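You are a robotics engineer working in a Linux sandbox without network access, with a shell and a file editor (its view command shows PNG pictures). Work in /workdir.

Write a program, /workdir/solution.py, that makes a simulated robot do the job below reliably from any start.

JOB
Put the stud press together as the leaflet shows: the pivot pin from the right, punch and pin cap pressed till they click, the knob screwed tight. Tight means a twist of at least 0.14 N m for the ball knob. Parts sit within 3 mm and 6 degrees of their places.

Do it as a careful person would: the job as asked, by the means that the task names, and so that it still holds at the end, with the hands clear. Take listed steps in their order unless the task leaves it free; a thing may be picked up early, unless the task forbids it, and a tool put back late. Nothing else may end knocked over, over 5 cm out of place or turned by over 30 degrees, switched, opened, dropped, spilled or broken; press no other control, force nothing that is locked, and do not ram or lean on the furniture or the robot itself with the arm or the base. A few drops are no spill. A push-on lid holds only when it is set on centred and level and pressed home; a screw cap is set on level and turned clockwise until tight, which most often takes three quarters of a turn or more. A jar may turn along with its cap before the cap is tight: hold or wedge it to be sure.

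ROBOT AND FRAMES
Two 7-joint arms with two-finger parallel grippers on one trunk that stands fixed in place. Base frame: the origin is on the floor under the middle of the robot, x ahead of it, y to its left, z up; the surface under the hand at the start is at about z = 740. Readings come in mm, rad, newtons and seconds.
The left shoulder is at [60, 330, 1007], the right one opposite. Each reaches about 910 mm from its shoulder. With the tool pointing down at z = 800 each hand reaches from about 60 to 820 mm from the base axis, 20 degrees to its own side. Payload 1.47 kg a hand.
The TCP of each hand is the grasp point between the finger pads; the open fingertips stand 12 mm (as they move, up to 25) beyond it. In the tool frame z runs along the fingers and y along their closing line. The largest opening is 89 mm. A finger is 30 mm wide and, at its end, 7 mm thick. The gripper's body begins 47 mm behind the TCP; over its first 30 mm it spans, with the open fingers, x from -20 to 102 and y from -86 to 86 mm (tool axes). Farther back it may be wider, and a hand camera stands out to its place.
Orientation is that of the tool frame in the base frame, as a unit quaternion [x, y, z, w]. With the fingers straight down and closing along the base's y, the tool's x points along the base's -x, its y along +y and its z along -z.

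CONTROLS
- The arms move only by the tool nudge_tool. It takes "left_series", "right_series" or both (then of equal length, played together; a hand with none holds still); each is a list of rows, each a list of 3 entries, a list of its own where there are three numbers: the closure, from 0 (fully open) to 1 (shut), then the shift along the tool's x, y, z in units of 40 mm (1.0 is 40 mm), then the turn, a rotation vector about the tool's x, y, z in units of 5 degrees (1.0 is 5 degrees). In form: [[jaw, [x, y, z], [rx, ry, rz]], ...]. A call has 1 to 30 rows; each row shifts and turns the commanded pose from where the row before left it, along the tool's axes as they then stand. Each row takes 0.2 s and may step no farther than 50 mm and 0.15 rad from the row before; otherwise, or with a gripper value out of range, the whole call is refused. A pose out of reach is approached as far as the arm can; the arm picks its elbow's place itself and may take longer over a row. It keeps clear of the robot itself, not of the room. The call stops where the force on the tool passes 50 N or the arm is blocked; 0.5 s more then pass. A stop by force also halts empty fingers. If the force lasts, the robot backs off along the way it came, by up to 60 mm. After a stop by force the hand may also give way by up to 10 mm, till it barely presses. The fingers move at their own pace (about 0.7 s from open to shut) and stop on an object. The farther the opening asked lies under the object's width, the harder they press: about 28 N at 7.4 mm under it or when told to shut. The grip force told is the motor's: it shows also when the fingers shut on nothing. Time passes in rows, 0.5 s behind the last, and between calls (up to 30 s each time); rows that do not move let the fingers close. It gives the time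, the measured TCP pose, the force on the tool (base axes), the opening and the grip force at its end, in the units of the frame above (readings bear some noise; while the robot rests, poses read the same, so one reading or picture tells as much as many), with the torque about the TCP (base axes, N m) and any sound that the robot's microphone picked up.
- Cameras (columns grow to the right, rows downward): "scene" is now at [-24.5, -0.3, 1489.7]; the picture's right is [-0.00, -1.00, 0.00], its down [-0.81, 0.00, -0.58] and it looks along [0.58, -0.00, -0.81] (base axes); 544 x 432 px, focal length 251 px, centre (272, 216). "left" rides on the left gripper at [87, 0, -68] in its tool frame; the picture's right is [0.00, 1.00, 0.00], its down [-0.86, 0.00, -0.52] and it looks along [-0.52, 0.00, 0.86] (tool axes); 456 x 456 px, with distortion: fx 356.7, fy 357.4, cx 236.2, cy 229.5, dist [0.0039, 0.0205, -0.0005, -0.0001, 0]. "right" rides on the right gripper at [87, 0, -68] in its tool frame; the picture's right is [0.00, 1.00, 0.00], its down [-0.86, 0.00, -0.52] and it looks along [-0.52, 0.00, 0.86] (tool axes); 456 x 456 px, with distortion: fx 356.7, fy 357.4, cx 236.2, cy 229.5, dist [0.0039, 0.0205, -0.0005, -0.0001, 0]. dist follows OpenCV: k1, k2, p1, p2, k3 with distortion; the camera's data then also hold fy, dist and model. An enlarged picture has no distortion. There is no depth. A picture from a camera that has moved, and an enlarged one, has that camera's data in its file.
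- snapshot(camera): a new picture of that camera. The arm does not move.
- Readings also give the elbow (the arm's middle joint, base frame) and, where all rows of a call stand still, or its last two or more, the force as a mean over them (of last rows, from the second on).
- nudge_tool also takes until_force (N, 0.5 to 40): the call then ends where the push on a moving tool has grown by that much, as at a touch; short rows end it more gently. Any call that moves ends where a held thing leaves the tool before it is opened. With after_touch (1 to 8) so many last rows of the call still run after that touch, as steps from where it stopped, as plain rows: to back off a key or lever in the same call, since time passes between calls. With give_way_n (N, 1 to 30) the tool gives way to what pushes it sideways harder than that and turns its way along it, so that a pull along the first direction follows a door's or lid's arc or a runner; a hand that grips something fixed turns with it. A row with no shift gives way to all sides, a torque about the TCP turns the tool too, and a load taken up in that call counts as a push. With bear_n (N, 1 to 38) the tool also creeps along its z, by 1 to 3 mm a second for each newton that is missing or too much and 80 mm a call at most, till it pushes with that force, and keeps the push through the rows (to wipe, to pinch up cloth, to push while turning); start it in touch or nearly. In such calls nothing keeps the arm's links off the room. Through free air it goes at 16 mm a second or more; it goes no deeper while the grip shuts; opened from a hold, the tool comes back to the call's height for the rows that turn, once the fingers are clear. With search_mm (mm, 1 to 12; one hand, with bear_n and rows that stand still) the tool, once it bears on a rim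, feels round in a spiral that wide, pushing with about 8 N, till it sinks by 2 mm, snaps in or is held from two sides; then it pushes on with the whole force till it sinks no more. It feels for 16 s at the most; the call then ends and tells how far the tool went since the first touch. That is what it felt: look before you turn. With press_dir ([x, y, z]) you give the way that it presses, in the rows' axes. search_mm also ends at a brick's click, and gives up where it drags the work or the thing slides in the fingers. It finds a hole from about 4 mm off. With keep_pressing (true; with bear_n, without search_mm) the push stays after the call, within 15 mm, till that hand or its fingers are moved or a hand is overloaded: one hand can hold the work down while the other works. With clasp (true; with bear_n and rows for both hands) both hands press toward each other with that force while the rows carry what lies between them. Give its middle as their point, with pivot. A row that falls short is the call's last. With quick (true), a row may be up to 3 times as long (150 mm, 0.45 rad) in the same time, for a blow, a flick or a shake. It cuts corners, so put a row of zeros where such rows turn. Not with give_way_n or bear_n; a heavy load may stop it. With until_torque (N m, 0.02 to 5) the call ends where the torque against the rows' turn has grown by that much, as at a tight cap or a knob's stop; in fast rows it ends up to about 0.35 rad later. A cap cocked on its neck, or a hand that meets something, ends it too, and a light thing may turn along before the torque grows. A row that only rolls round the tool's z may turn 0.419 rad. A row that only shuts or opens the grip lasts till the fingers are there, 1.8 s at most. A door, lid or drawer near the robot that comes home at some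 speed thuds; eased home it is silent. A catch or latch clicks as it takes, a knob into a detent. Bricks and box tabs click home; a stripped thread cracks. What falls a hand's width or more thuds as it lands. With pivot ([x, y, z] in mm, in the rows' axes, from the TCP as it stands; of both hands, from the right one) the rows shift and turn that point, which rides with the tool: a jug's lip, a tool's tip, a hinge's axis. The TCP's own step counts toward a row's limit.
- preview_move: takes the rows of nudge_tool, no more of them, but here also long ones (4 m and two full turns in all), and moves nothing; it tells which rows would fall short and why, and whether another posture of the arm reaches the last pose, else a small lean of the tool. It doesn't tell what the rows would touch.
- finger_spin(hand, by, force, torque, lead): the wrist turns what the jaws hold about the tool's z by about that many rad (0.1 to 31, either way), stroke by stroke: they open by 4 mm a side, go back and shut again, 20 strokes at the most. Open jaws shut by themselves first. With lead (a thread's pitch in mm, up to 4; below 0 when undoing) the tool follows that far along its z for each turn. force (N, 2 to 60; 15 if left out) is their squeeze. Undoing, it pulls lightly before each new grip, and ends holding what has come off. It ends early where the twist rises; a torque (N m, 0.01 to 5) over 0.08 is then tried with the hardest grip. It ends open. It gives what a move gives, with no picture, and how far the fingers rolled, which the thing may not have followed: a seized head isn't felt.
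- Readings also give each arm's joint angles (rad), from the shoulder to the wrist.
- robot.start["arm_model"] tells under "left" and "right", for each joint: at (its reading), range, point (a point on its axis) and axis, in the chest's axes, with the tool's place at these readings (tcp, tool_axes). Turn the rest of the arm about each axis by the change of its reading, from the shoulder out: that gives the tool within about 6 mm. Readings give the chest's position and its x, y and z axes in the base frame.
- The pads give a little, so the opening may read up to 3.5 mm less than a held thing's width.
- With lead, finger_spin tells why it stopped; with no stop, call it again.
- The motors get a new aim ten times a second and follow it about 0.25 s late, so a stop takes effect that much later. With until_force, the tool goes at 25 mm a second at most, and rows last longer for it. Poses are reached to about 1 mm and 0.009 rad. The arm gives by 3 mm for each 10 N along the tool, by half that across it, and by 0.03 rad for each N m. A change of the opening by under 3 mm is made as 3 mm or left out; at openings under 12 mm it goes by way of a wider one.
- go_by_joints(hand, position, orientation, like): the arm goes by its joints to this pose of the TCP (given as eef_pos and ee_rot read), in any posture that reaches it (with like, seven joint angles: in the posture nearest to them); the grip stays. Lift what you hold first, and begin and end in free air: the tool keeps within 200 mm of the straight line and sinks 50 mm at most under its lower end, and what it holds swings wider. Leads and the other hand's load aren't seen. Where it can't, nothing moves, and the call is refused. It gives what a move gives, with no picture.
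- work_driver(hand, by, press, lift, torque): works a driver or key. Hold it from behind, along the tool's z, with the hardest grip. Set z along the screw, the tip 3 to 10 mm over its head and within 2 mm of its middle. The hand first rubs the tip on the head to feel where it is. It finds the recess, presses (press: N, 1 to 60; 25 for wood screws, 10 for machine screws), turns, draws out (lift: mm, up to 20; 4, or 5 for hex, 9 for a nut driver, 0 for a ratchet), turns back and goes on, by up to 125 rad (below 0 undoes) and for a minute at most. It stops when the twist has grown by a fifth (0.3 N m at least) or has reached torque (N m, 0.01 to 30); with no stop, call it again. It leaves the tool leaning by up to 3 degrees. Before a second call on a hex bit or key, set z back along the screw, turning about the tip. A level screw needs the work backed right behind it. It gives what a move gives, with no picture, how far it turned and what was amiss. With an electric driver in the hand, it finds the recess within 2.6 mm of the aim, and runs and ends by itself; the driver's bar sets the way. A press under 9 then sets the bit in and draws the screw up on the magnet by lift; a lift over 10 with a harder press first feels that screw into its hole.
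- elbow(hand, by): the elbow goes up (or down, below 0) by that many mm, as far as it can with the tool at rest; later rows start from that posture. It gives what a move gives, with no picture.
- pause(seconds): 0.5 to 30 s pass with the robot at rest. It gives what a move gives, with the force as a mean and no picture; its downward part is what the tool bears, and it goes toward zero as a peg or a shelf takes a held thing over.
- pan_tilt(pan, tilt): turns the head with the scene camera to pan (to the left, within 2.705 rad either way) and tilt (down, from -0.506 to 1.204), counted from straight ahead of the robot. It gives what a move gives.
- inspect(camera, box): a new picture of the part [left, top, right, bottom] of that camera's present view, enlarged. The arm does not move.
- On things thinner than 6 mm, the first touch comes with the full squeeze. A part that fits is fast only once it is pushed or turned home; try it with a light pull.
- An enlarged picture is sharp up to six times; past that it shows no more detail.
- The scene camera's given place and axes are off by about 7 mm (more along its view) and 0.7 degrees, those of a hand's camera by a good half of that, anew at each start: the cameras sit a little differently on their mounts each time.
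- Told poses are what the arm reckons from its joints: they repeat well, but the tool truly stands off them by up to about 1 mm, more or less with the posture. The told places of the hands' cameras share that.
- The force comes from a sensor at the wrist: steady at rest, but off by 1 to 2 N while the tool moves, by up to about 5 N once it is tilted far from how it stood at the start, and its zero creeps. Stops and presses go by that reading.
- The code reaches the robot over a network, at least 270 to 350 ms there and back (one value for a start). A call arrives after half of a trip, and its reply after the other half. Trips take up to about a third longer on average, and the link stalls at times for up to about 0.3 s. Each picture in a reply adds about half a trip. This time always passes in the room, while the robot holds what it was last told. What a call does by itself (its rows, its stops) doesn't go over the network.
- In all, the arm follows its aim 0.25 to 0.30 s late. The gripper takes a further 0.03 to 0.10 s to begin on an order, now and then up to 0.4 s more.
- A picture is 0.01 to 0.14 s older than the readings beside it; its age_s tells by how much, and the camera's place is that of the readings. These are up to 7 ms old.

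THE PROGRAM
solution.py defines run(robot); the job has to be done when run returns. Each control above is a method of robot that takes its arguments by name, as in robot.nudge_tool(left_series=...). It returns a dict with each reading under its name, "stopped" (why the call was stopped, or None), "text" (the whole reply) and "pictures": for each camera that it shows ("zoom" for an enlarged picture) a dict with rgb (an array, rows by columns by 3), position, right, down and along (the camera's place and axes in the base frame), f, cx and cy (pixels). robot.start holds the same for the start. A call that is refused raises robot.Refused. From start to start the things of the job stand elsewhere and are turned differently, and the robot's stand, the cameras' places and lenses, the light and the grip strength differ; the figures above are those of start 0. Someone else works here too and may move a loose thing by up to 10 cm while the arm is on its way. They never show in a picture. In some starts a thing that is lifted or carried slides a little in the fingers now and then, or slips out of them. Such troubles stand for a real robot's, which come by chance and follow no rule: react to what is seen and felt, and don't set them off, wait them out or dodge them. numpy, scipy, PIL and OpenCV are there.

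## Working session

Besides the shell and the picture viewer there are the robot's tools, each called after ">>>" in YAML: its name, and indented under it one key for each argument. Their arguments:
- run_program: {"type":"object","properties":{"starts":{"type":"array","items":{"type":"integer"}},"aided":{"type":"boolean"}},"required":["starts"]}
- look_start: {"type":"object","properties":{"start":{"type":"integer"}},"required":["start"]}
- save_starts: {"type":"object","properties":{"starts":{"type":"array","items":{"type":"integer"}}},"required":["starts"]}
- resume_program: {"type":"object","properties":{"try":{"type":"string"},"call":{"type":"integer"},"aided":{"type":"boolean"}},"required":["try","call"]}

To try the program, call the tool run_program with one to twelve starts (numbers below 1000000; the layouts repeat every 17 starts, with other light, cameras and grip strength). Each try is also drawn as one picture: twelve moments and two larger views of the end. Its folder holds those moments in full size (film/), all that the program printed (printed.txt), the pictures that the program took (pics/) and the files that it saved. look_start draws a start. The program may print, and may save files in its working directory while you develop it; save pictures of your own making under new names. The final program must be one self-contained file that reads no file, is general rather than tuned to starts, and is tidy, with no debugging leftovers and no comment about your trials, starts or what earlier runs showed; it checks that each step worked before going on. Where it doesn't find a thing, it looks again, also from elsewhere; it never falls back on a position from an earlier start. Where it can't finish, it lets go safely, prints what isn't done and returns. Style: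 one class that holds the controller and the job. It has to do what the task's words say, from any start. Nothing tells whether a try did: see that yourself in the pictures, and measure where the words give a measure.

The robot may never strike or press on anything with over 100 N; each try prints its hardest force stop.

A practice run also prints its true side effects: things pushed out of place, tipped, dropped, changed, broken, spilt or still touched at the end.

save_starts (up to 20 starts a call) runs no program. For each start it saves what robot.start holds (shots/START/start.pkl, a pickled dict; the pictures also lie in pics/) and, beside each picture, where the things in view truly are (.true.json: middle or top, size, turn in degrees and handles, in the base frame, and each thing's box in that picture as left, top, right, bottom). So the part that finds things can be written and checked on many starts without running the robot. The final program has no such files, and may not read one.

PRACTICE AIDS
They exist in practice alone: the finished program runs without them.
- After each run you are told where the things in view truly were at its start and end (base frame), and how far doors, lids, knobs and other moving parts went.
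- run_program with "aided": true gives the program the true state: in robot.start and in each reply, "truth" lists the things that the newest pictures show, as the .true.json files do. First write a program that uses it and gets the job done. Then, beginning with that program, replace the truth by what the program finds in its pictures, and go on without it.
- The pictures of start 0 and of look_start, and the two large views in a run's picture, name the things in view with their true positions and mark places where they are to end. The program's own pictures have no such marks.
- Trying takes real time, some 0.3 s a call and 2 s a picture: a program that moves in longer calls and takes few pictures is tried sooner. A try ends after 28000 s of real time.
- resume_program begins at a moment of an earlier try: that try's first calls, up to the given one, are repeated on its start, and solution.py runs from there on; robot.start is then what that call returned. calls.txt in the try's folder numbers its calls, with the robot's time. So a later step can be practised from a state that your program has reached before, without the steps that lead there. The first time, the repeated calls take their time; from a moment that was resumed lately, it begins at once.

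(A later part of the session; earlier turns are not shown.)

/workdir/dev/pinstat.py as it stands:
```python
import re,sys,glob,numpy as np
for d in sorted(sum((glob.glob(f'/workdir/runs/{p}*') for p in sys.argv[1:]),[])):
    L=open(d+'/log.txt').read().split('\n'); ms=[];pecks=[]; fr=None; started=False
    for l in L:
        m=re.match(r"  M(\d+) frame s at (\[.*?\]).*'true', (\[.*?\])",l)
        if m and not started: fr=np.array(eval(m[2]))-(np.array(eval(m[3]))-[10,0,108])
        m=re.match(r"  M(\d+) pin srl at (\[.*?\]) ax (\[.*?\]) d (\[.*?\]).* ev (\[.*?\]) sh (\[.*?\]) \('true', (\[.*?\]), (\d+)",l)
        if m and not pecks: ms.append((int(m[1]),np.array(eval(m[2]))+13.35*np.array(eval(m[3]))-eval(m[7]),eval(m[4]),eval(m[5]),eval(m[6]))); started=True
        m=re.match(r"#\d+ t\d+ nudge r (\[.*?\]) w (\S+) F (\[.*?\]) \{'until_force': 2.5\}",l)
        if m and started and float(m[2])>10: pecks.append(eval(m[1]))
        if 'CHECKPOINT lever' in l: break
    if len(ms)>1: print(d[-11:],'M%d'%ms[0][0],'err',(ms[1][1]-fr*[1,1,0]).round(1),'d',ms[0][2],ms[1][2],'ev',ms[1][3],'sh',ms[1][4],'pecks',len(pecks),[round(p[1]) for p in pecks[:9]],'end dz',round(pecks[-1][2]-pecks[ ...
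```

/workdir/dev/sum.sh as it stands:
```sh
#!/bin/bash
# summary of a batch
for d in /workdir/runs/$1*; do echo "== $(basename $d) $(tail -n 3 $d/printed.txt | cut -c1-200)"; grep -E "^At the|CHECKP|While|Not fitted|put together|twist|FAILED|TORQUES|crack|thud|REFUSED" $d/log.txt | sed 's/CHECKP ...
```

```bash
cd /workdir; dev/sum.sh 050; cat runs/050_start78/printed.txt | tail -5; python3 dev/pinstat.py runs/050* 2>&1 | tail -10
```

```text
== 050_start71 
At the die: the die slipped out.;die@171;At the spring: the spring slipped out.;spring@262;At the ram: the ram slipped out.;At the ram: the ram slipped out.;At the ram: the left arm can't get to its place.;ram@476;At the punch: the punch slipped out.;punch@628;At the lever: the lever slipped out.;#706REF;#707REF;At the lever: the pin slipped out.;lever@844;At the cap: the cap slipped out.;cap@950;At the knob: the knob slipped out.;#1054 spin: the twist at the wrist rose to the torque asked for;twist 0.12 33.2;twist 0.14 33.2;twist 0.22 33.2;knob@1065;The stud press is put together.; MB  843
== 050_start78 
At the press: the press is no longer where it was.;die@152;spring@196;#214REF;ram@250;punch@329;lever@433;cap@489;#535 spin: the twist at the wrist rose to the torque asked for;twist 0.15 33.1;twist 0.2 33.1;twist 0.27999999999999997 33.1;knob@546;The stud press is put together.; MB  659
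== 050_start86 
die@91;spring@130;#145REF;ram@181;punch@278;lever@390;cap@445;#488 spin: the twist at the wrist rose to the torque asked for;twist 0.14 33.2;twist 0.17 33.2;twist 0.24 33.2;knob@499;The stud press is put together.; MB  641
== 050_start87 
die@92;spring@131;#148REF;ram@183;#198REF;punch@260;lever@381;cap@435;#482 spin: the twist at the wrist rose to the torque asked for;twist 0.0 33.7;twist 0.0 33.7;twist 0.0 33.7;twist -0.01 33.7;twist -0.01 33.7;twist -0.01 33.7;twist -0.01 33.7;twist -0.01 33.7;twist -0.01 33.7;twist -0.01 33.7;twist -0.01 33.7;twist -0.02 33.7;twist -0.01 33.7;twist -0.02 33.7;twist -0.01 33.7;twist -0.01 33.7;twist -0.02 33.7;twist -0.02 33.7;twist -0.02 33.7;twist -0.02 33.7;twist -0.02 33.7;twist -0.02 33.7;twist -0.02 33.7;twist -0.03 33.7;#511 spin: the twist at the wrist rose to the torque asked for;twist 0.13 32.7;twist 0.17 32.7;twist 0.23 32.7;knob@523;The stud press is put together.; MB  655
== 050_start93 
die@95;spring@139;ram@194;punch@284;lever@373;cap@430;#474 spin: the twist at the wrist rose to the torque asked for;twist -0.01 33.1;twist 0.0 33.1;twist 0.0 33.1;twist 0.0 33.1;twist 0.0 33.1;twist 0.0 33.1;twist 0.01 33.1;twist 0.0 33.1;twist 0.0 33.1;twist 0.01 33.1;twist 0.01 33.1;twist 0.01 33.1;twist 0.01 33.1;twist 0.01 33.1;twist 0.01 33.1;twist 0.01 33.1;twist 0.01 33.1;twist 0.01 33.1;twist 0.01 33.1;twist 0.01 33.1;twist 0.01 33.1;twist 0.01 33.1;twist 0.01 33.1;twist 0.01 33.1;#503 spin: the twist at the wrist rose to the torque asked for;twist 0.13 33.6;twist 0.15 33.6;twist 0.22999999999999998 33.6;knob@515;The stud press is put together.; MB  660
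```

View /workdir/runs/050_start71/film.png

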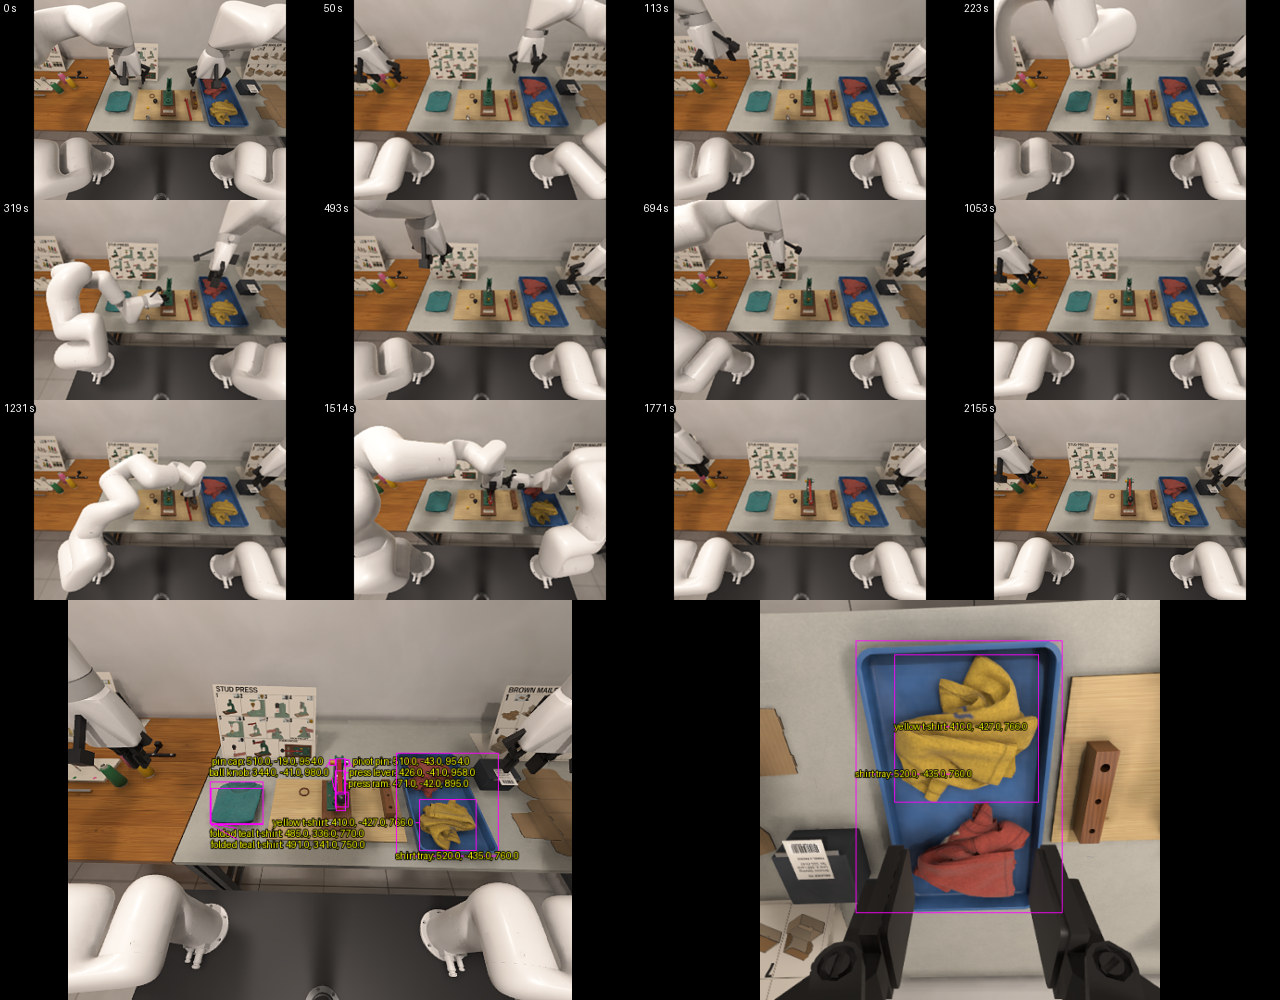

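```bash
cd /workdir && for r in 87 93; do echo == $r; awk '/CHECKPOINT cap/{f=1} f' runs/050_start$r/log.txt | grep -vE "^twist|inspect" | grep -E "finge|M[0-9]+ |CHECK|nudge" | awk '{print substr($0,1,250)}' | awk 'NR<=2000' | grep -nE "finge|M[0-9]+ |CHECK" ; done; grep -c . runs/050_start87/calls.txt; awk '/CHECKPOINT cap/{f=1} f' runs/050_start87/log.txt | sed -n '/#470/,/#487/p' | cut -c1-260
```

```text
== 87
1:CHECKPOINT cap 435 874 cpu 146 MB 655
2:  M45 frame s at [0.5, 3.0, -0.0] ax [0.0, -0.0, 1.0] d [0.2, 0.1, -0.0] 0.0 r-f 0.1 ev [0.27] sh [0.93] ('true', [10.0, 3.0, 108.0], 0)
4:  M46 knob r at [-115.4, 94.3, 0.0] ax [-0.009, 0.006, -1.0] d [1.0, 0.2, 0.0] 0.6 r-f 0.2 ev [0.66] sh [0.84] ('true', [-116.0, 94.0, 19.0], 0)
10:  M47 lever srl at [38.5, 1.3, 204.3] ax [0.016, -0.009, -1.0] d [0.4, -0.9, -0.4] 0.5 r-f 0.7 ev [0.0, -0.04, 0.35] sh [0.59, 0.44, 0.82] ('true', [-45.0, 3.0, 209.0], 1)
11:  M48 knob srl at [-126.9, 4.4, 249.4] ax [0.005, -0.012, -1.0] d [-0.6, -0.3, -3.3] 0.6 r-f 0.1 ev [0.07, 0.54, 0.31] sh [0.7, 0.77, 0.58] ('true', [-127.0, 4.0, 268.0], 1)
13:  M49 knob srl at [-126.5, 2.7, 229.9] ax [0.006, -0.005, -1.0] d [-0.1, 0.2, 0.0] 0.2 r-f 0.2 ev [0.06, 0.44, 0.3] sh [0.66, 0.76, 0.62] ('true', [-127.0, 3.0, 249.0], 1)
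16:#474 t815 finge r [-126.3, 2.5, 259.7] w 48.5 F [-0.0, -0.4, -0.4] {'by': 8, 'force': 20, 'torque': 0.2, 'lead': 1.25}  fingers rolled: 7.994 | strokes: 3
18:#476 t857 finge r [-126.3, 4.0, 253.9] w 48.5 F [0.1, -0.2, -0.2] {'by': 8, 'force': 20, 'torque': 0.2, 'lead': 1.25}  fingers rolled: 7.994 | strokes: 4
20:#478 t900 finge r [-126.5, 4.6, 253.1] w 49.2 F [-0.0, -0.3, -0.3] {'by': 8, 'force': 20, 'torque': 0.2, 'lead': 1.25}  fingers rolled: 7.994 | strokes: 4
22:#480 t943 finge r [-126.0, 5.1, 252.3] w 49.2 F [-0.0, -0.3, -0.3] {'by': 8, 'force': 20, 'torque': 0.2, 'lead': 1.25}  fingers rolled: 7.994 | strokes: 4
24:#482 t983 finge r [-126.1, 6.9, 250.9] w 49.2 F [0.3, -0.2, -0.2] {'by': 8, 'force': 20, 'torque': 0.2, 'lead': 1.25}  fingers rolled: 5.061 | strokes: 4 | stopped: the twist at the wrist rose to the torque asked for
53:#511 t1050 finge r [-127.1, 5.9, 249.1] w 49.2 F [0.2, -0.1, -0.3] {'by': 8, 'force': 20, 'torque': 0.2, 'lead': 1.25}  fingers rolled: 0.017 | strokes: 2 | stopped: the twist at the wrist rose to the torque asked for
63:  M50 knob srl at [-126.5, 6.2, 211.3] ax [0.021, 0.016, -1.0] d [-0.4, 0.9, -0.4] 1.5 r-f 0.5 ev [0.02, 0.54, -0.0] sh [1.0, 0.9, 0.0] ('true', [-127.0, 6.0, 231.0], 1)
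64:CHECKPOINT knob 523 1234 cpu 155 MB 655
== 93
1:CHECKPOINT cap 430 851 cpu 147 MB 660
2:  M45 frame s at [-0.0, 0.0, -0.0] ax [-0.0, -0.0, 1.0] d [0.1, 0.0, -0.0] 0.0 r-f 0.1 ev [0.27] sh [0.93] ('true', [10.0, 0.0, 108.0], 0)
4:  M46 knob r at [-106.8, 148.1, -0.0] ax [-0.006, -0.003, -1.0] d [-0.0, 0.3, -0.0] 0.4 r-f 0.8 ev [0.53] sh [0.94] ('true', [-107.0, 148.0, 19.0], 0)
10:  M47 lever srl at [38.9, 0.4, 205.1] ax [0.02, -0.015, -1.0] d [0.6, -0.0, -0.2] 0.5 r-f 0.6 ev [0.0, -0.04, 0.35] sh [0.0, 0.54, 0.78] ('true', [-45.0, 0.0, 209.0], 1)
11:  M48 knob srl at [-126.9, 0.1, 253.1] ax [-0.009, -0.004, -1.0] d [0.6, 0.9, -0.1] 0.4 r-f 0.1 ev [0.01, 0.56, 0.33] sh [0.25, 0.79, 0.76] ('true', [-127.0, 0.0, 272.0], 0)
13:  M49 knob srl at [-126.0, 0.5, 229.6] ax [0.005, 0.0, -1.0] d [-0.1, 0.1, -0.7] 0.2 r-f 0.2 ev [-0.0, 0.39, 0.24] sh [0.5, 0.83, 0.75] ('true', [-127.0, 0.0, 249.0], 1)
16:#466 t805 finge r [-127.3, -0.3, 254.7] w 50.4 F [0.0, 0.2, -0.2] {'by': 8, 'force': 20, 'torque': 0.2, 'lead': 1.25}  fingers rolled: 7.994 | strokes: 3
18:#468 t847 finge r [-127.6, -1.0, 252.1] w 49.2 F [-0.2, 0.3, -0.2] {'by': 8, 'force': 20, 'torque': 0.2, 'lead': 1.25}  fingers rolled: 7.994 | strokes: 4
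20:#470 t890 finge r [-127.6, 0.3, 252.6] w 49.2 F [-0.3, 0.0, -0.3] {'by': 8, 'force': 20, 'torque': 0.2, 'lead': 1.25}  fingers rolled: 7.994 | strokes: 4
22:#472 t934 finge r [-127.1, 0.6, 253.7] w 48.8 F [-0.1, -0.1, -0.4] {'by': 8, 'force': 20, 'torque': 0.2, 'lead': 1.25}  fingers rolled: 7.994 | strokes: 4
24:#474 t974 finge r [-127.0, 0.3, 251.1] w 49.6 F [-0.2, 0.1, -0.3] {'by': 8, 'force': 20, 'torque': 0.2, 'lead': 1.25}  fingers rolled: 5.061 | strokes: 4 | stopped: the twist at the wrist rose to the torque asked for
53:#503 t1041 finge r [-126.8, 0.5, 247.6] w 48.8 F [-0.2, 0.1, -0.0] {'by': 8, 'force': 20, 'torque': 0.2, 'lead': 1.25}  fingers rolled: 0.017 | strokes: 2 | stopped: the twist at the wrist rose to the torque asked for
63:  M50 knob srl at [-126.3, 1.8, 211.5] ax [-0.004, 0.004, -1.0] d [0.1, 2.4, -0.3] 0.3 r-f 0.5 ev [0.02, 0.53, -0.0] sh [0.85, 0.86, 0.0] ('true', [-127.0, 2.0, 231.0], 1)
64:CHECKPOINT knob 515 1212 cpu 156 MB 660
524
#470 t787 nudge r [-126.1, 2.9, 268.4] w 32.7 F [0.1, -0.1, -0.3]   
#471 t790 nudge r [-126.1, 3.2, 258.1] w 32.7 F [-0.1, -0.3, 0.6] {'until_force': 3}  stopped in row 10 (right hand): the force on the tool changed by as much as was asked; the commanded pose now lies on the row's line, as far along as the tool got
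#472 t792 go_by l [-105.2, 215.8, 343.6] w 0.0 F [-0.3, 0.6, 0.7]  ('dq', 0.01, [1.5, -0.9, -0.9, 2.1, -0.1, 1.7, -1.5]) 
#473 t794 go_by l [-75.2, 414.1, 374.2] w 0.0 F [0.1, 0.3, 0.2]  ('dq', 0.04, [1.5, -1.3, -0.7, 2.0, -0.8, 2.2, -2.4]) 
#474 t815 finge r [-126.3, 2.5, 259.7] w 48.5 F [-0.0, -0.4, -0.4] {'by': 8, 'force': 20, 'torque': 0.2, 'lead': 1.25}  fingers rolled: 7.994 | strokes: 3
#475 t818 nudge r [-126.7, 4.1, 250.3] w 48.5 F [0.2, -0.1, -0.2]   right hand out of reach, approached as far as the arm can: row 14 (row 14: the arm would meet the robot's body; short by 1.0 mm and 0.07 rad)
#476 t857 finge r [-126.3, 4.0, 253.9] w 48.5 F [0.1, -0.2, -0.2] {'by': 8, 'force': 20, 'torque': 0.2, 'lead': 1.25}  fingers rolled: 7.994 | strokes: 4
#477 t862 nudge r [-126.2, 3.7, 249.5] w 48.5 F [0.1, -0.2, -0.3]   right hand out of reach, approached as far as the arm can: row 17 (row 17: the arm would meet the robot's body; short by 0.0 mm and 0.052 rad)
#478 t900 finge r [-126.5, 4.6, 253.1] w 49.2 F [-0.0, -0.3, -0.3] {'by': 8, 'force': 20, 'torque': 0.2, 'lead': 1.25}  fingers rolled: 7.994 | strokes: 4
#479 t904 nudge r [-126.5, 4.8, 248.3] w 49.2 F [0.4, -0.4, -0.6]   right hand out of reach, approached as far as the arm can: row 17 (row 17: the arm would meet the robot's body; short by 0.0 mm and 0.052 rad)
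#480 t943 finge r [-126.0, 5.1, 252.3] w 49.2 F [-0.0, -0.3, -0.3] {'by': 8, 'force': 20, 'torque': 0.2, 'lead': 1.25}  fingers rolled: 7.994 | strokes: 4
#481 t947 nudge r [-126.2, 5.0, 248.8] w 49.2 F [0.2, -0.1, -0.1]   right hand out of reach, approached as far as the arm can: row 18 (row 18: the arm would meet the robot's body; short by 0.0 mm and 0.07 rad)
#482 t983 finge r [-126.1, 6.9, 250.9] w 49.2 F [0.3, -0.2, -0.2] {'by': 8, 'force': 20, 'torque': 0.2, 'lead': 1.25}  fingers rolled: 5.061 | strokes: 4 | stopped: the twist at the wrist rose to the torque asked for
#483 t988 nudge r [-126.8, 4.5, 248.9] w 49.2 F [0.1, -0.4, -0.1]   right hand out of reach, approached as far as the arm can: row 20 (row 20: the arm would meet the robot's body; short by 0.0 mm and 0.07 rad)
#484 t990 nudge r [-127.0, 4.7, 248.9] w 33.7 F [-0.0, -0.3, -0.0]   
#485 t992 nudge r [-127.0, 4.7, 248.9] w 33.7 F [-0.0, -0.2, 0.1]   
#486 t993 nudge r [-127.0, 4.7, 248.9] w 33.7 F [-0.0, -0.3, -0.0]   
twist 0.0 33.7
#487 t995 nudge r [-127.0, 4.7, 248.9] w 33.7 F [0.1, -0.2, -0.1]   
```

```bash
cd /workdir && cat runs/050_start78/log.txt | grep -E "lead|SHOVED|At the|M[0-9]+ frame" | cut -c1-200 | head -30; grep -h lead runs/050_start{71,86,87,93}/log.txt | awk '{print $2, $3-$4}' | sort -k2 -n | head -10; grep -hc lead runs/050_start{71,86,87,93}/log.txt
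```

```text
lead scene 0.37 0.15 [0 0 0]
lead scene 0.36 0.16 [0 0 0]
lead scene 0.08 0.07 [10  0  0]
lead left 0.08 0.04 [10  0  0]
SHOVED
lead scene 0.06 0.36 [60  0  0]
lead right 0.04 0.68 [55  0  0]
  M1 frame s at [2.7, -0.8, -0.0] ax [-0.0, 0.0, 1.0] d [2.7, -1.0, -0.0] 0.0 r-f 0.4 ev [0.1] sh [0.58] ('true', [69.0, -1.0, 108.0], 0)
  M2 frame s at [58.5, -1.1, 0.0] ax [-0.0, -0.0, 1.0] d [58.5, -1.2, 0.0] 0.0 r-f 0.4 ev [0.46] sh [0.95] ('true', [69.0, -1.0, 108.0], 0)
At the press: the press is no longer where it was.
lead scene 0.39 0.17 [0 0 0]
lead scene 0.41 0.19 [0 0 0]
lead scene 0.41 0.18 [0 0 0]
  M3 frame s at [58.3, -1.2, 0.0] ax [-0.0, -0.0, 1.0] d [-0.2, -0.0, -0.0] 0.0 r-f 0.4 ev [0.45] sh [0.95] ('true', [69.0, -1.0, 108.0], 0)
lead scene 0.31 0.14 [0 0 0]
lead scene 0.4 0.18 [0 0 0]
lead scene 0.36 0.16 [0 0 0]
lead scene 0.33 0.14 [0 0 0]
  M13 frame s at [58.3, -1.2, 0.0] ax [-0.0, -0.0, 1.0] d [0.0, -0.0, 0.0] 0.0 r-f 0.5 ev [0.42] sh [0.92] ('true', [69.0, -1.0, 108.0], 0)
lead scene 0.38 0.19 [0 0 0]
lead scene 0.39 0.19 [0 0 0]
lead scene 0.3 0.14 [0 0 0]
lead scene 0.26 0.16 [0 0 0]
  M18 frame s at [58.2, -1.2, -0.0] ax [-0.0, -0.0, 1.0] d [-0.1, -0.0, -0.0] 0.0 r-f 0.1 ev [0.37] sh [0.94] ('true', [69.0, -1.0, 108.0], 0)
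lead scene 0.3 0.17 [0 0 0]
lead scene 0.31 0.2 [0 0 0]
lead scene 0.29 0.21 [0 0 0]
  M24 frame s at [58.4, -1.3, -0.0] ax [-0.0, -0.0, 1.0] d [0.1, -0.1, 0.0] 0.0 r-f 0.4 ev [0.35] sh [0.96] ('true', [69.0, -1.0, 108.0], 0)
lead scene 0.29 0.17 [0 0 0]
lead scene 0.22 0.11 [-10   0   0]
scene -0.05
left -0.02
scene -0.02
right -0.01
scene -0.01
scene -0.01
right 0
scene 0
scene 0
scene 0
73
41
42
49
```

```bash
cd /workdir && sed -n '/^#45[0-9] /,/^#473/p' runs/050_start87/log.txt | grep -v inspect | cut -c1-200 | head -24; echo ...; sed -n '/^#506/,/CHECKPOINT knob/p' runs/050_start87/log.txt | cut -c1-260; echo; sed -n '/^#466/,/^#480/p' runs/050_start93/log.txt | cut -c1-260; ls runs/050_start87 | head -80 | tr '\n' ' '; sed -n 475,486p runs/050_start87/calls.txt | cut -c1-400
```

```text
#450 t762 nudge r [-114.6, 93.8, 35.2] w 46.5 F [-0.0, -0.1, -0.1] {'until_force': 7}  
#451 t764 nudge r [-115.4, 94.1, 35.5] w 32.7 F [1.2, 0.1, 2.3]   
#452 t765 nudge r [-115.3, 93.9, 90.7] w 32.7 F [0.0, 0.0, -0.5]   
#453 t767 go_by r [-114.5, 93.9, 330.7] w 32.7 F [-0.1, 0.2, -0.6]  ('dq', 0.17, [1.3, 0.1, -0.3, 1.6, 0.0, 1.4, -1.6]) 
#454 t769 go_by r [-126.6, 3.8, 312.8] w 32.7 F [0.4, 0.2, -0.4]  ('dq', 0.06, [1.3, -0.2, -0.3, 2.0, -0.1, 1.4, -2.1]) 
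#455 t770 nudge r [-126.4, 4.9, 288.1] w 32.7 F [0.2, -0.2, -0.2]   
#456 t773 go_by l [-100.2, 215.7, 342.3] w 0.0 F [-0.4, 1.0, 0.6]  ('dq', 0.02, [1.5, -0.9, -0.9, 2.1, -0.1, 1.7, -1.5]) 
#457 t775 go_by l [-29.6, 105.5, 321.6] w 0.0 F [-0.4, 0.9, 0.1]  ('dq', 0.02, [1.5, -0.6, -1.2, 2.2, 0.6, 1.3, -0.6]) 
lead scene 0.1 0.1 [0 0 0]
lead left 0.17 0.11 [-5  0  0]
  M47 lever srl at [38.5, 1.3, 204.3] ax [0.016, -0.009, -1.0] d [0.4, -0.9, -0.4] 0.5 r-f 0.7 ev [0.0, -0.04, 0.35] sh [0.59, 0.44, 0.82] ('true', [-45.0, 3.0, 209.0], 1)
  M48 knob srl at [-126.9, 4.4, 249.4] ax [0.005, -0.012, -1.0] d [-0.6, -0.3, -3.3] 0.6 r-f 0.1 ev [0.07, 0.54, 0.31] sh [0.7, 0.77, 0.58] ('true', [-127.0, 4.0, 268.0], 1)
#466 t783 nudge r [-126.0, 2.8, 268.2] w 32.7 F [0.1, -0.2, -0.2]   
  M49 knob srl at [-126.5, 2.7, 229.9] ax [0.006, -0.005, -1.0] d [-0.1, 0.2, 0.0] 0.2 r-f 0.2 ev [0.06, 0.44, 0.3] sh [0.66, 0.76, 0.62] ('true', [-127.0, 3.0, 249.0], 1)
#470 t787 nudge r [-126.1, 2.9, 268.4] w 32.7 F [0.1, -0.1, -0.3]   
#471 t790 nudge r [-126.1, 3.2, 258.1] w 32.7 F [-0.1, -0.3, 0.6] {'until_force': 3}  stopped in row 10 (right hand): the force on the tool changed by as much as was asked; the commanded pose now lies
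#472 t792 go_by l [-105.2, 215.8, 343.6] w 0.0 F [-0.3, 0.6, 0.7]  ('dq', 0.01, [1.5, -0.9, -0.9, 2.1, -0.1, 1.7, -1.5]) 
#473 t794 go_by l [-75.2, 414.1, 374.2] w 0.0 F [0.1, 0.3, 0.2]  ('dq', 0.04, [1.5, -1.3, -0.7, 2.0, -0.8, 2.2, -2.4]) 
...
#506 t1023 nudge r [-127.0, 4.7, 248.9] w 33.7 F [0.1, -0.4, -0.1]   
twist -0.02 33.7
#507 t1024 nudge r [-127.0, 4.7, 248.9] w 33.7 F [0.1, -0.4, -0.3]   
twist -0.02 33.7
#508 t1026 nudge r [-127.0, 4.7, 248.9] w 33.7 F [0.1, -0.2, -0.2]   
twist -0.02 33.7
#509 t1028 nudge r [-127.0, 4.7, 248.9] w 33.7 F [-0.0, -0.2, -0.2]   
twist -0.03 33.7
#510 t1029 nudge r [-127.0, 4.7, 248.9] w 47.9 F [0.1, -0.2, -0.4]   
#511 t1050 finge r [-127.1, 5.9, 249.1] w 49.2 F [0.2, -0.1, -0.3] {'by': 8, 'force': 20, 'torque': 0.2, 'lead': 1.25}  fingers rolled: 0.017 | strokes: 2 | stopped: the twist at the wrist rose to the torque asked for
#512 t1057 nudge r [-126.7, 5.5, 249.2] w 49.2 F [0.1, -0.2, -0.5]   
#513 t1058 nudge r [-126.8, 5.7, 249.6] w 49.2 F [0.2, -0.1, -0.4]   
#514 t1060 nudge r [-127.1, 5.7, 249.9] w 32.7 F [0.1, -0.2, -0.3]   
#515 t1061 nudge r [-127.1, 5.7, 249.9] w 32.7 F [0.1, -0.1, -0.3]   
#516 t1063 nudge r [-127.1, 5.9, 249.9] w 32.7 F [0.1, 0.8, -0.3]   
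twist 0.13 32.7
#517 t1064 nudge r [-127.1, 6.1, 249.9] w 32.7 F [0.2, 0.8, -0.4]   
twist 0.17 32.7
#518 t1066 nudge r [-126.7, 6.5, 249.9] w 32.7 F [0.3, 1.1, -0.5]   
twist 0.23 32.7
#519 t1067 nudge r [-126.7, 5.4, 249.9] w 47.5 F [0.3, -0.4, -0.6]   
#520 t1069 nudge r [-127.7, 5.2, 301.7] w 47.5 F [0.5, 0.1, -0.7]   
#521 inspect scene
#522 inspect right
#523 inspect left
  M50 knob srl at [-126.5, 6.2, 211.3] ax [0.021, 0.016, -1.0] d [-0.4, 0.9, -0.4] 1.5 r-f 0.5 ev [0.02, 0.54, -0.0] sh [1.0, 0.9, 0.0] ('true', [-127.0, 6.0, 231.0], 1)
CHECKPOINT knob 523 1234 cpu 155 MB 655

#466 t805 finge r [-127.3, -0.3, 254.7] w 50.4 F [0.0, 0.2, -0.2] {'by': 8, 'force': 20, 'torque': 0.2, 'lead': 1.25}  fingers rolled: 7.994 | strokes: 3
#467 t808 nudge r [-126.3, -1.2, 249.3] w 50.4 F [0.1, 0.2, -0.1]   right hand out of reach, approached as far as the arm can: row 15 (row 15: the arm would meet the robot's body; short by 0.0 mm and 0.087 rad)
#468 t847 finge r [-127.6, -1.0, 252.1] w 49.2 F [-0.2, 0.3, -0.2] {'by': 8, 'force': 20, 'torque': 0.2, 'lead': 1.25}  fingers rolled: 7.994 | strokes: 4
#469 t852 nudge r [-125.8, -0.9, 248.3] w 49.2 F [-0.0, -0.0, -0.3]   right hand out of reach, approached as far as the arm can: row 18 (row 18: the arm would meet the robot's body; short by 0.0 mm and 0.087 rad)
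#470 t890 finge r [-127.6, 0.3, 252.6] w 49.2 F [-0.3, 0.0, -0.3] {'by': 8, 'force': 20, 'torque': 0.2, 'lead': 1.25}  fingers rolled: 7.994 | strokes: 4
#471 t895 nudge r [-126.0, -0.3, 249.1] w 49.2 F [-0.1, -0.1, -0.3]   right hand out of reach, approached as far as the arm can: row 18 (row 18: the arm would meet the robot's body; short by 0.0 mm and 0.087 rad)
#472 t934 finge r [-127.1, 0.6, 253.7] w 48.8 F [-0.1, -0.1, -0.4] {'by': 8, 'force': 20, 'torque': 0.2, 'lead': 1.25}  fingers rolled: 7.994 | strokes: 4
#473 t938 nudge r [-125.9, -0.1, 248.9] w 48.8 F [-0.2, -0.0, -0.4]   right hand out of reach, approached as far as the arm can: row 18 (row 18: the arm would meet the robot's body; short by 0.0 mm and 0.087 rad)
#474 t974 finge r [-127.0, 0.3, 251.1] w 49.6 F [-0.2, 0.1, -0.3] {'by': 8, 'force': 20, 'torque': 0.2, 'lead': 1.25}  fingers rolled: 5.061 | strokes: 4 | stopped: the twist at the wrist rose to the torque asked for
#475 t979 nudge r [-126.3, -0.6, 247.5] w 49.6 F [-0.2, 0.2, -0.3]   right hand out of reach, approached as far as the arm can: row 20 (row 20: the arm would meet the robot's body; short by 0.0 mm and 0.087 rad)
#476 t981 nudge r [-126.5, -0.5, 247.6] w 33.1 F [-0.3, 0.3, -0.2]   
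#477 t982 nudge r [-126.5, -0.5, 247.6] w 33.1 F [-0.3, 0.3, -0.2]   
#478 t984 nudge r [-126.5, -0.5, 247.6] w 33.1 F [-0.2, 0.3, -0.2]   
twist -0.01 33.1
#479 t985 nudge r [-126.5, -0.5, 247.6] w 33.1 F [-0.2, 0.3, -0.2]   
twist 0.0 33.1
#480 t987 nudge r [-126.5, -0.5, 247.6] w 33.1 F [-0.2, 0.3, -0.0]   
M01_frame.jpg M02_lever.jpg M03_knob.jpg M04_cap.jpg M05_ram.jpg M06_spring.jpg M07_die.jpg M08_die.jpg M09_die.jpg M10_die.jpg M11_frame.jpg M12_spring.jpg M13_spring.jpg M14_spring.jpg M15_spring.jpg M16_frame.jpg M17_ram.jpg M18_ram.jpg M19_ram.jpg M20_ram.jpg M21_ram.jpg M22_frame.jpg M23_punch.jpg M24_punch.jpg M25_punch.jpg M26_punch.jpg M27_punch.jpg M28_frame.jpg M29_lever.jpg M30_lever.jpg M31_lever.jpg M32_lever.jpg M33_lever.jpg M34_pin.jpg M35_pin.jpg M36_pin.jpg M37_pin.jpg M38_lever.jpg M39_frame.jpg M40_cap.jpg M41_cap.jpg M42_cap.jpg M43_cap.jpg M44_pin.jpg M45_frame.jpg M46_knob.jpg M47_lever.jpg M48_knob.jpg M49_knob.jpg M50_knob.jpg calls.txt film film.png log.txt pics printed.txt s_cap.pkl s_die.pkl s_knob.pkl s_lever.pkl s_punch.pkl s_ram.pkl s_spring.pkl solution.py 475 818.5 s nudge_tool
476 857.2 s finger_spin
477 861.5 s nudge_tool
478 899.6 s finger_spin
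479 904.0 s nudge_tool
480 942.9 s finger_spin
481 947.3 s nudge_tool
482 983.0 s finger_spin
483 987.9 s nudge_tool
484 990.0 s nudge_tool
485 991.5 s nudge_tool
486 993.1 s nudge_tool
```

```bash
cd /workdir && ls runs/050_start87/film runs/050_start93/film | tr '\n' ' '; for r in 050_start71 050_start78 050_start86 050_start87 050_start93 048_start69 048_start79 048_start81 043_start45 043_start49 043_start62 043_start66 043_start67; do echo -n "$r: "; awk '/CHECKPOINT cap/{f=1} f' runs/$r/log.txt | awk '/finge/{exit} {print}' | grep -E "go_by" | grep -E "\[-12[0-9]\.[0-9], -?[0-9.]+, 3[01]" | tail -1 | sed 's/.*go_by \(.\).*dq., [0-9.]*, /\1 /' | tr '\n' ' '; grep -c "out of reach" runs/$r/log.txt; done; grep -h "out of reach" runs/04*/log.txt | cut -c1-230 | head -20
```

```text
runs/050_start87/film: 00_0s.png 01_39s.png 02_68s.png 03_136s.png 04_195s.png 05_243s.png 06_334s.png 07_417s.png 08_578s.png 09_794s.png 10_904s.png 11_1074s.png  runs/050_start93/film: 00_0s.png 01_41s.png 02_70s.png 03_138s.png 04_196s.png 05_247s.png 06_345s.png 07_427s.png 08_586s.png 09_805s.png 10_895s.png 11_1065s.png 050_start71: r [0.8, -0.3, -0.0, 2.0, -0.0, 1.4, -2.4])  0
050_start78: 0
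050_start86: l [2.2, -0.6, -0.9, 2.0, -0.5, 1.5, -1.8])  0
050_start87: r [1.3, -0.2, -0.3, 2.0, -0.1, 1.4, -2.1])  5
050_start93: r [0.8, -0.2, 0.2, 2.0, 0.0, 1.4, -2.2])  5
048_start69: l [2.2, -0.6, -1.0, 2.0, -0.5, 1.5, -1.8])  0
048_start79: l [1.6, -0.1, -0.7, 1.8, -0.0, 1.4, -2.2])  0
048_start81: r [0.7, -0.3, 0.1, 2.0, 0.0, 1.4, -2.4])  0
043_start45: l [1.4, -0.1, -0.4, 1.8, -0.0, 1.4, -2.2])  0
043_start49: l [2.1, -0.4, -1.0, 1.9, -0.4, 1.4, -2.0])  0
043_start62: l [1.7, -0.1, -0.8, 1.8, -0.0, 1.4, -2.2])  0
043_start66: l [2.3, -0.6, -1.1, 1.9, -0.5, 1.5, -1.8])  0
043_start67: l [2.1, -0.5, -0.9, 2.0, -0.4, 1.5, -1.8])  0
#510 t899 nudge r [-127.0, -3.9, 250.0] w 50.0 F [0.3, -0.4, 0.3]   right hand out of reach, approached as far as the arm can: row 15 (row 15: the arm would meet the robot's body; short by 0.0 mm and 0.087 rad)
#512 t942 nudge r [-127.3, -3.0, 249.5] w 48.4 F [0.4, -0.5, 0.1]   right hand out of reach, approached as far as the arm can: row 18 (row 18: the arm would meet the robot's body; short by 0.0 mm and 0.087 rad)
#514 t986 nudge r [-128.1, -3.0, 247.9] w 50.0 F [0.3, -0.6, 0.1]   right hand out of reach, approached as far as the arm can: row 18 (row 18: the arm would meet the robot's body; short by 0.0 mm and 0.087 rad)
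#516 t1029 nudge r [-127.4, -3.4, 249.1] w 49.2 F [0.1, -0.8, 0.1]   right hand out of reach, approached as far as the arm can: row 18 (row 18: the arm would meet the robot's body; short by 0.0 mm and 0.087 rad)
#518 t1070 nudge r [-127.2, -4.5, 247.7] w 49.2 F [-0.0, -0.6, 0.3]   right hand out of reach, approached as far as the arm can: row 20 (row 20: the arm would meet the robot's body; short by 0.0 mm and 0.087 rad)
```

View /workdir/runs/050_start87/film.png

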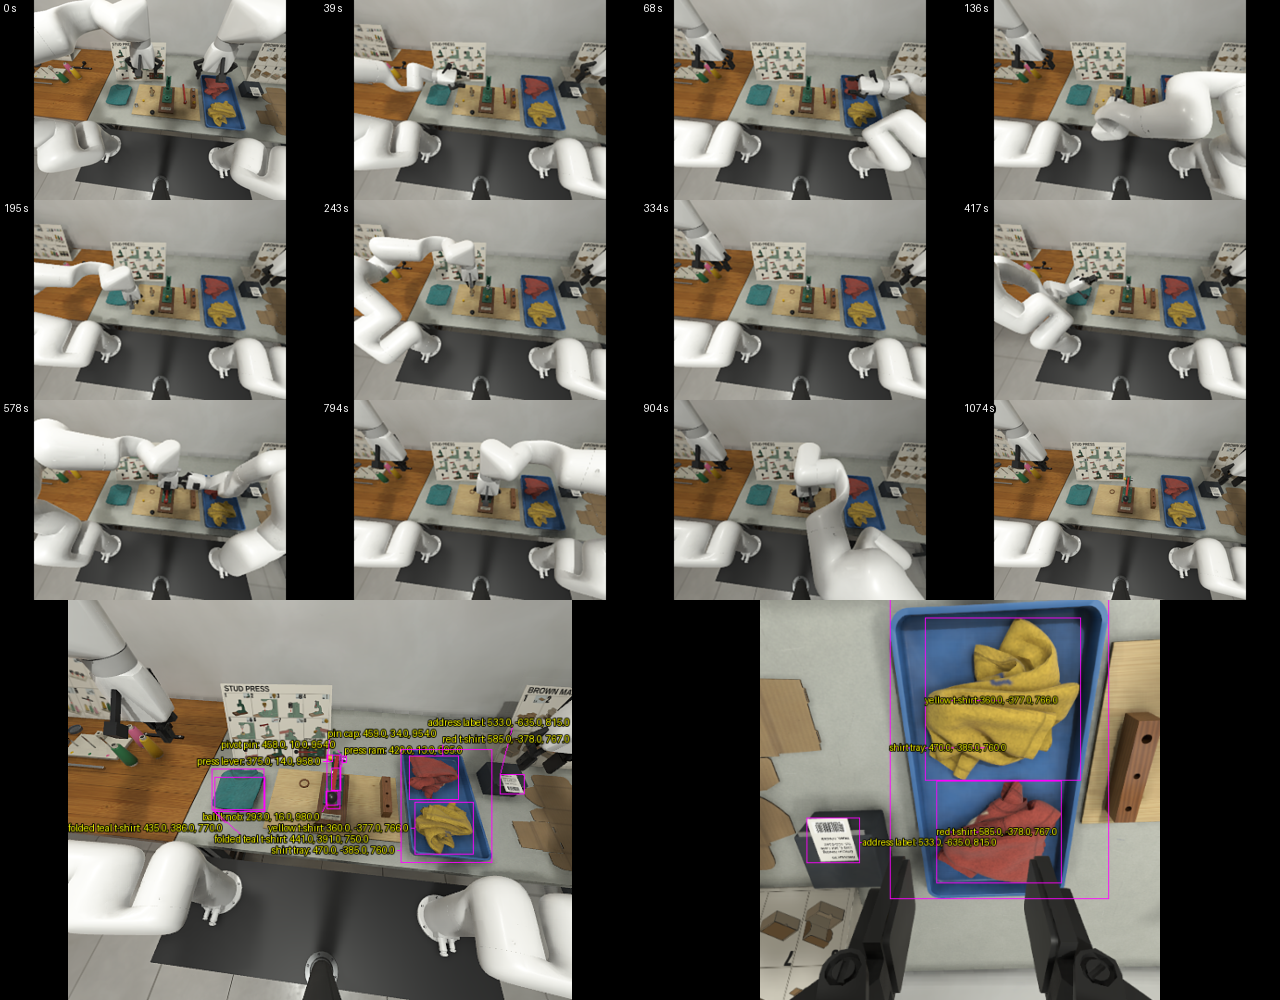

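```bash
cd /workdir && cat dev/sub.py; awk 'length > 120 {print FILENAME": "FNR": "length}' src/*.py; python3 -m pyflakes --version; python3 -m pycodestyle --version; python3 -m flake8 --version
```

```text
def sub(p,*pairs):
    s=open(p).read()
    for a,b in pairs:
        assert s.count(a)==1,(p,a,s.count(a))
        s=s.replace(a,b)
    open(p,'w').write(s)
def between(p,a,b):
    s=open(p).read(); i=s.index(a); return s[i:s.index(b,i)]
src/a_geom.py: 236: 121
src/a_geom.py: 364: 121
src/a_geom.py: 380: 132
src/b_arm.py: 154: 121
src/b_arm.py: 207: 126
src/b_arm.py: 243: 121
src/c_eye.py: 28: 121
src/c_eye.py: 135: 133
src/c_eye.py: 261: 122
src/c_eye.py: 310: 126
src/c_eye.py: 379: 121
src/c_eye.py: 387: 125
src/c_eye.py: 447: 129
src/d_job.py: 40: 146
src/d_job.py: 93: 123
src/d_job.py: 97: 125
src/d_job.py: 185: 122
src/d_job.py: 196: 129
src/d_job.py: 230: 121
src/d_job.py: 283: 121
src/d_job.py: 317: 128
src/d_job.py: 413: 124
src/d_job.py: 425: 123
src/d_job.py: 434: 123
python3.13: No module named pyflakes
python3.13: No module named pycodestyle
python3.13: No module named flake8
```

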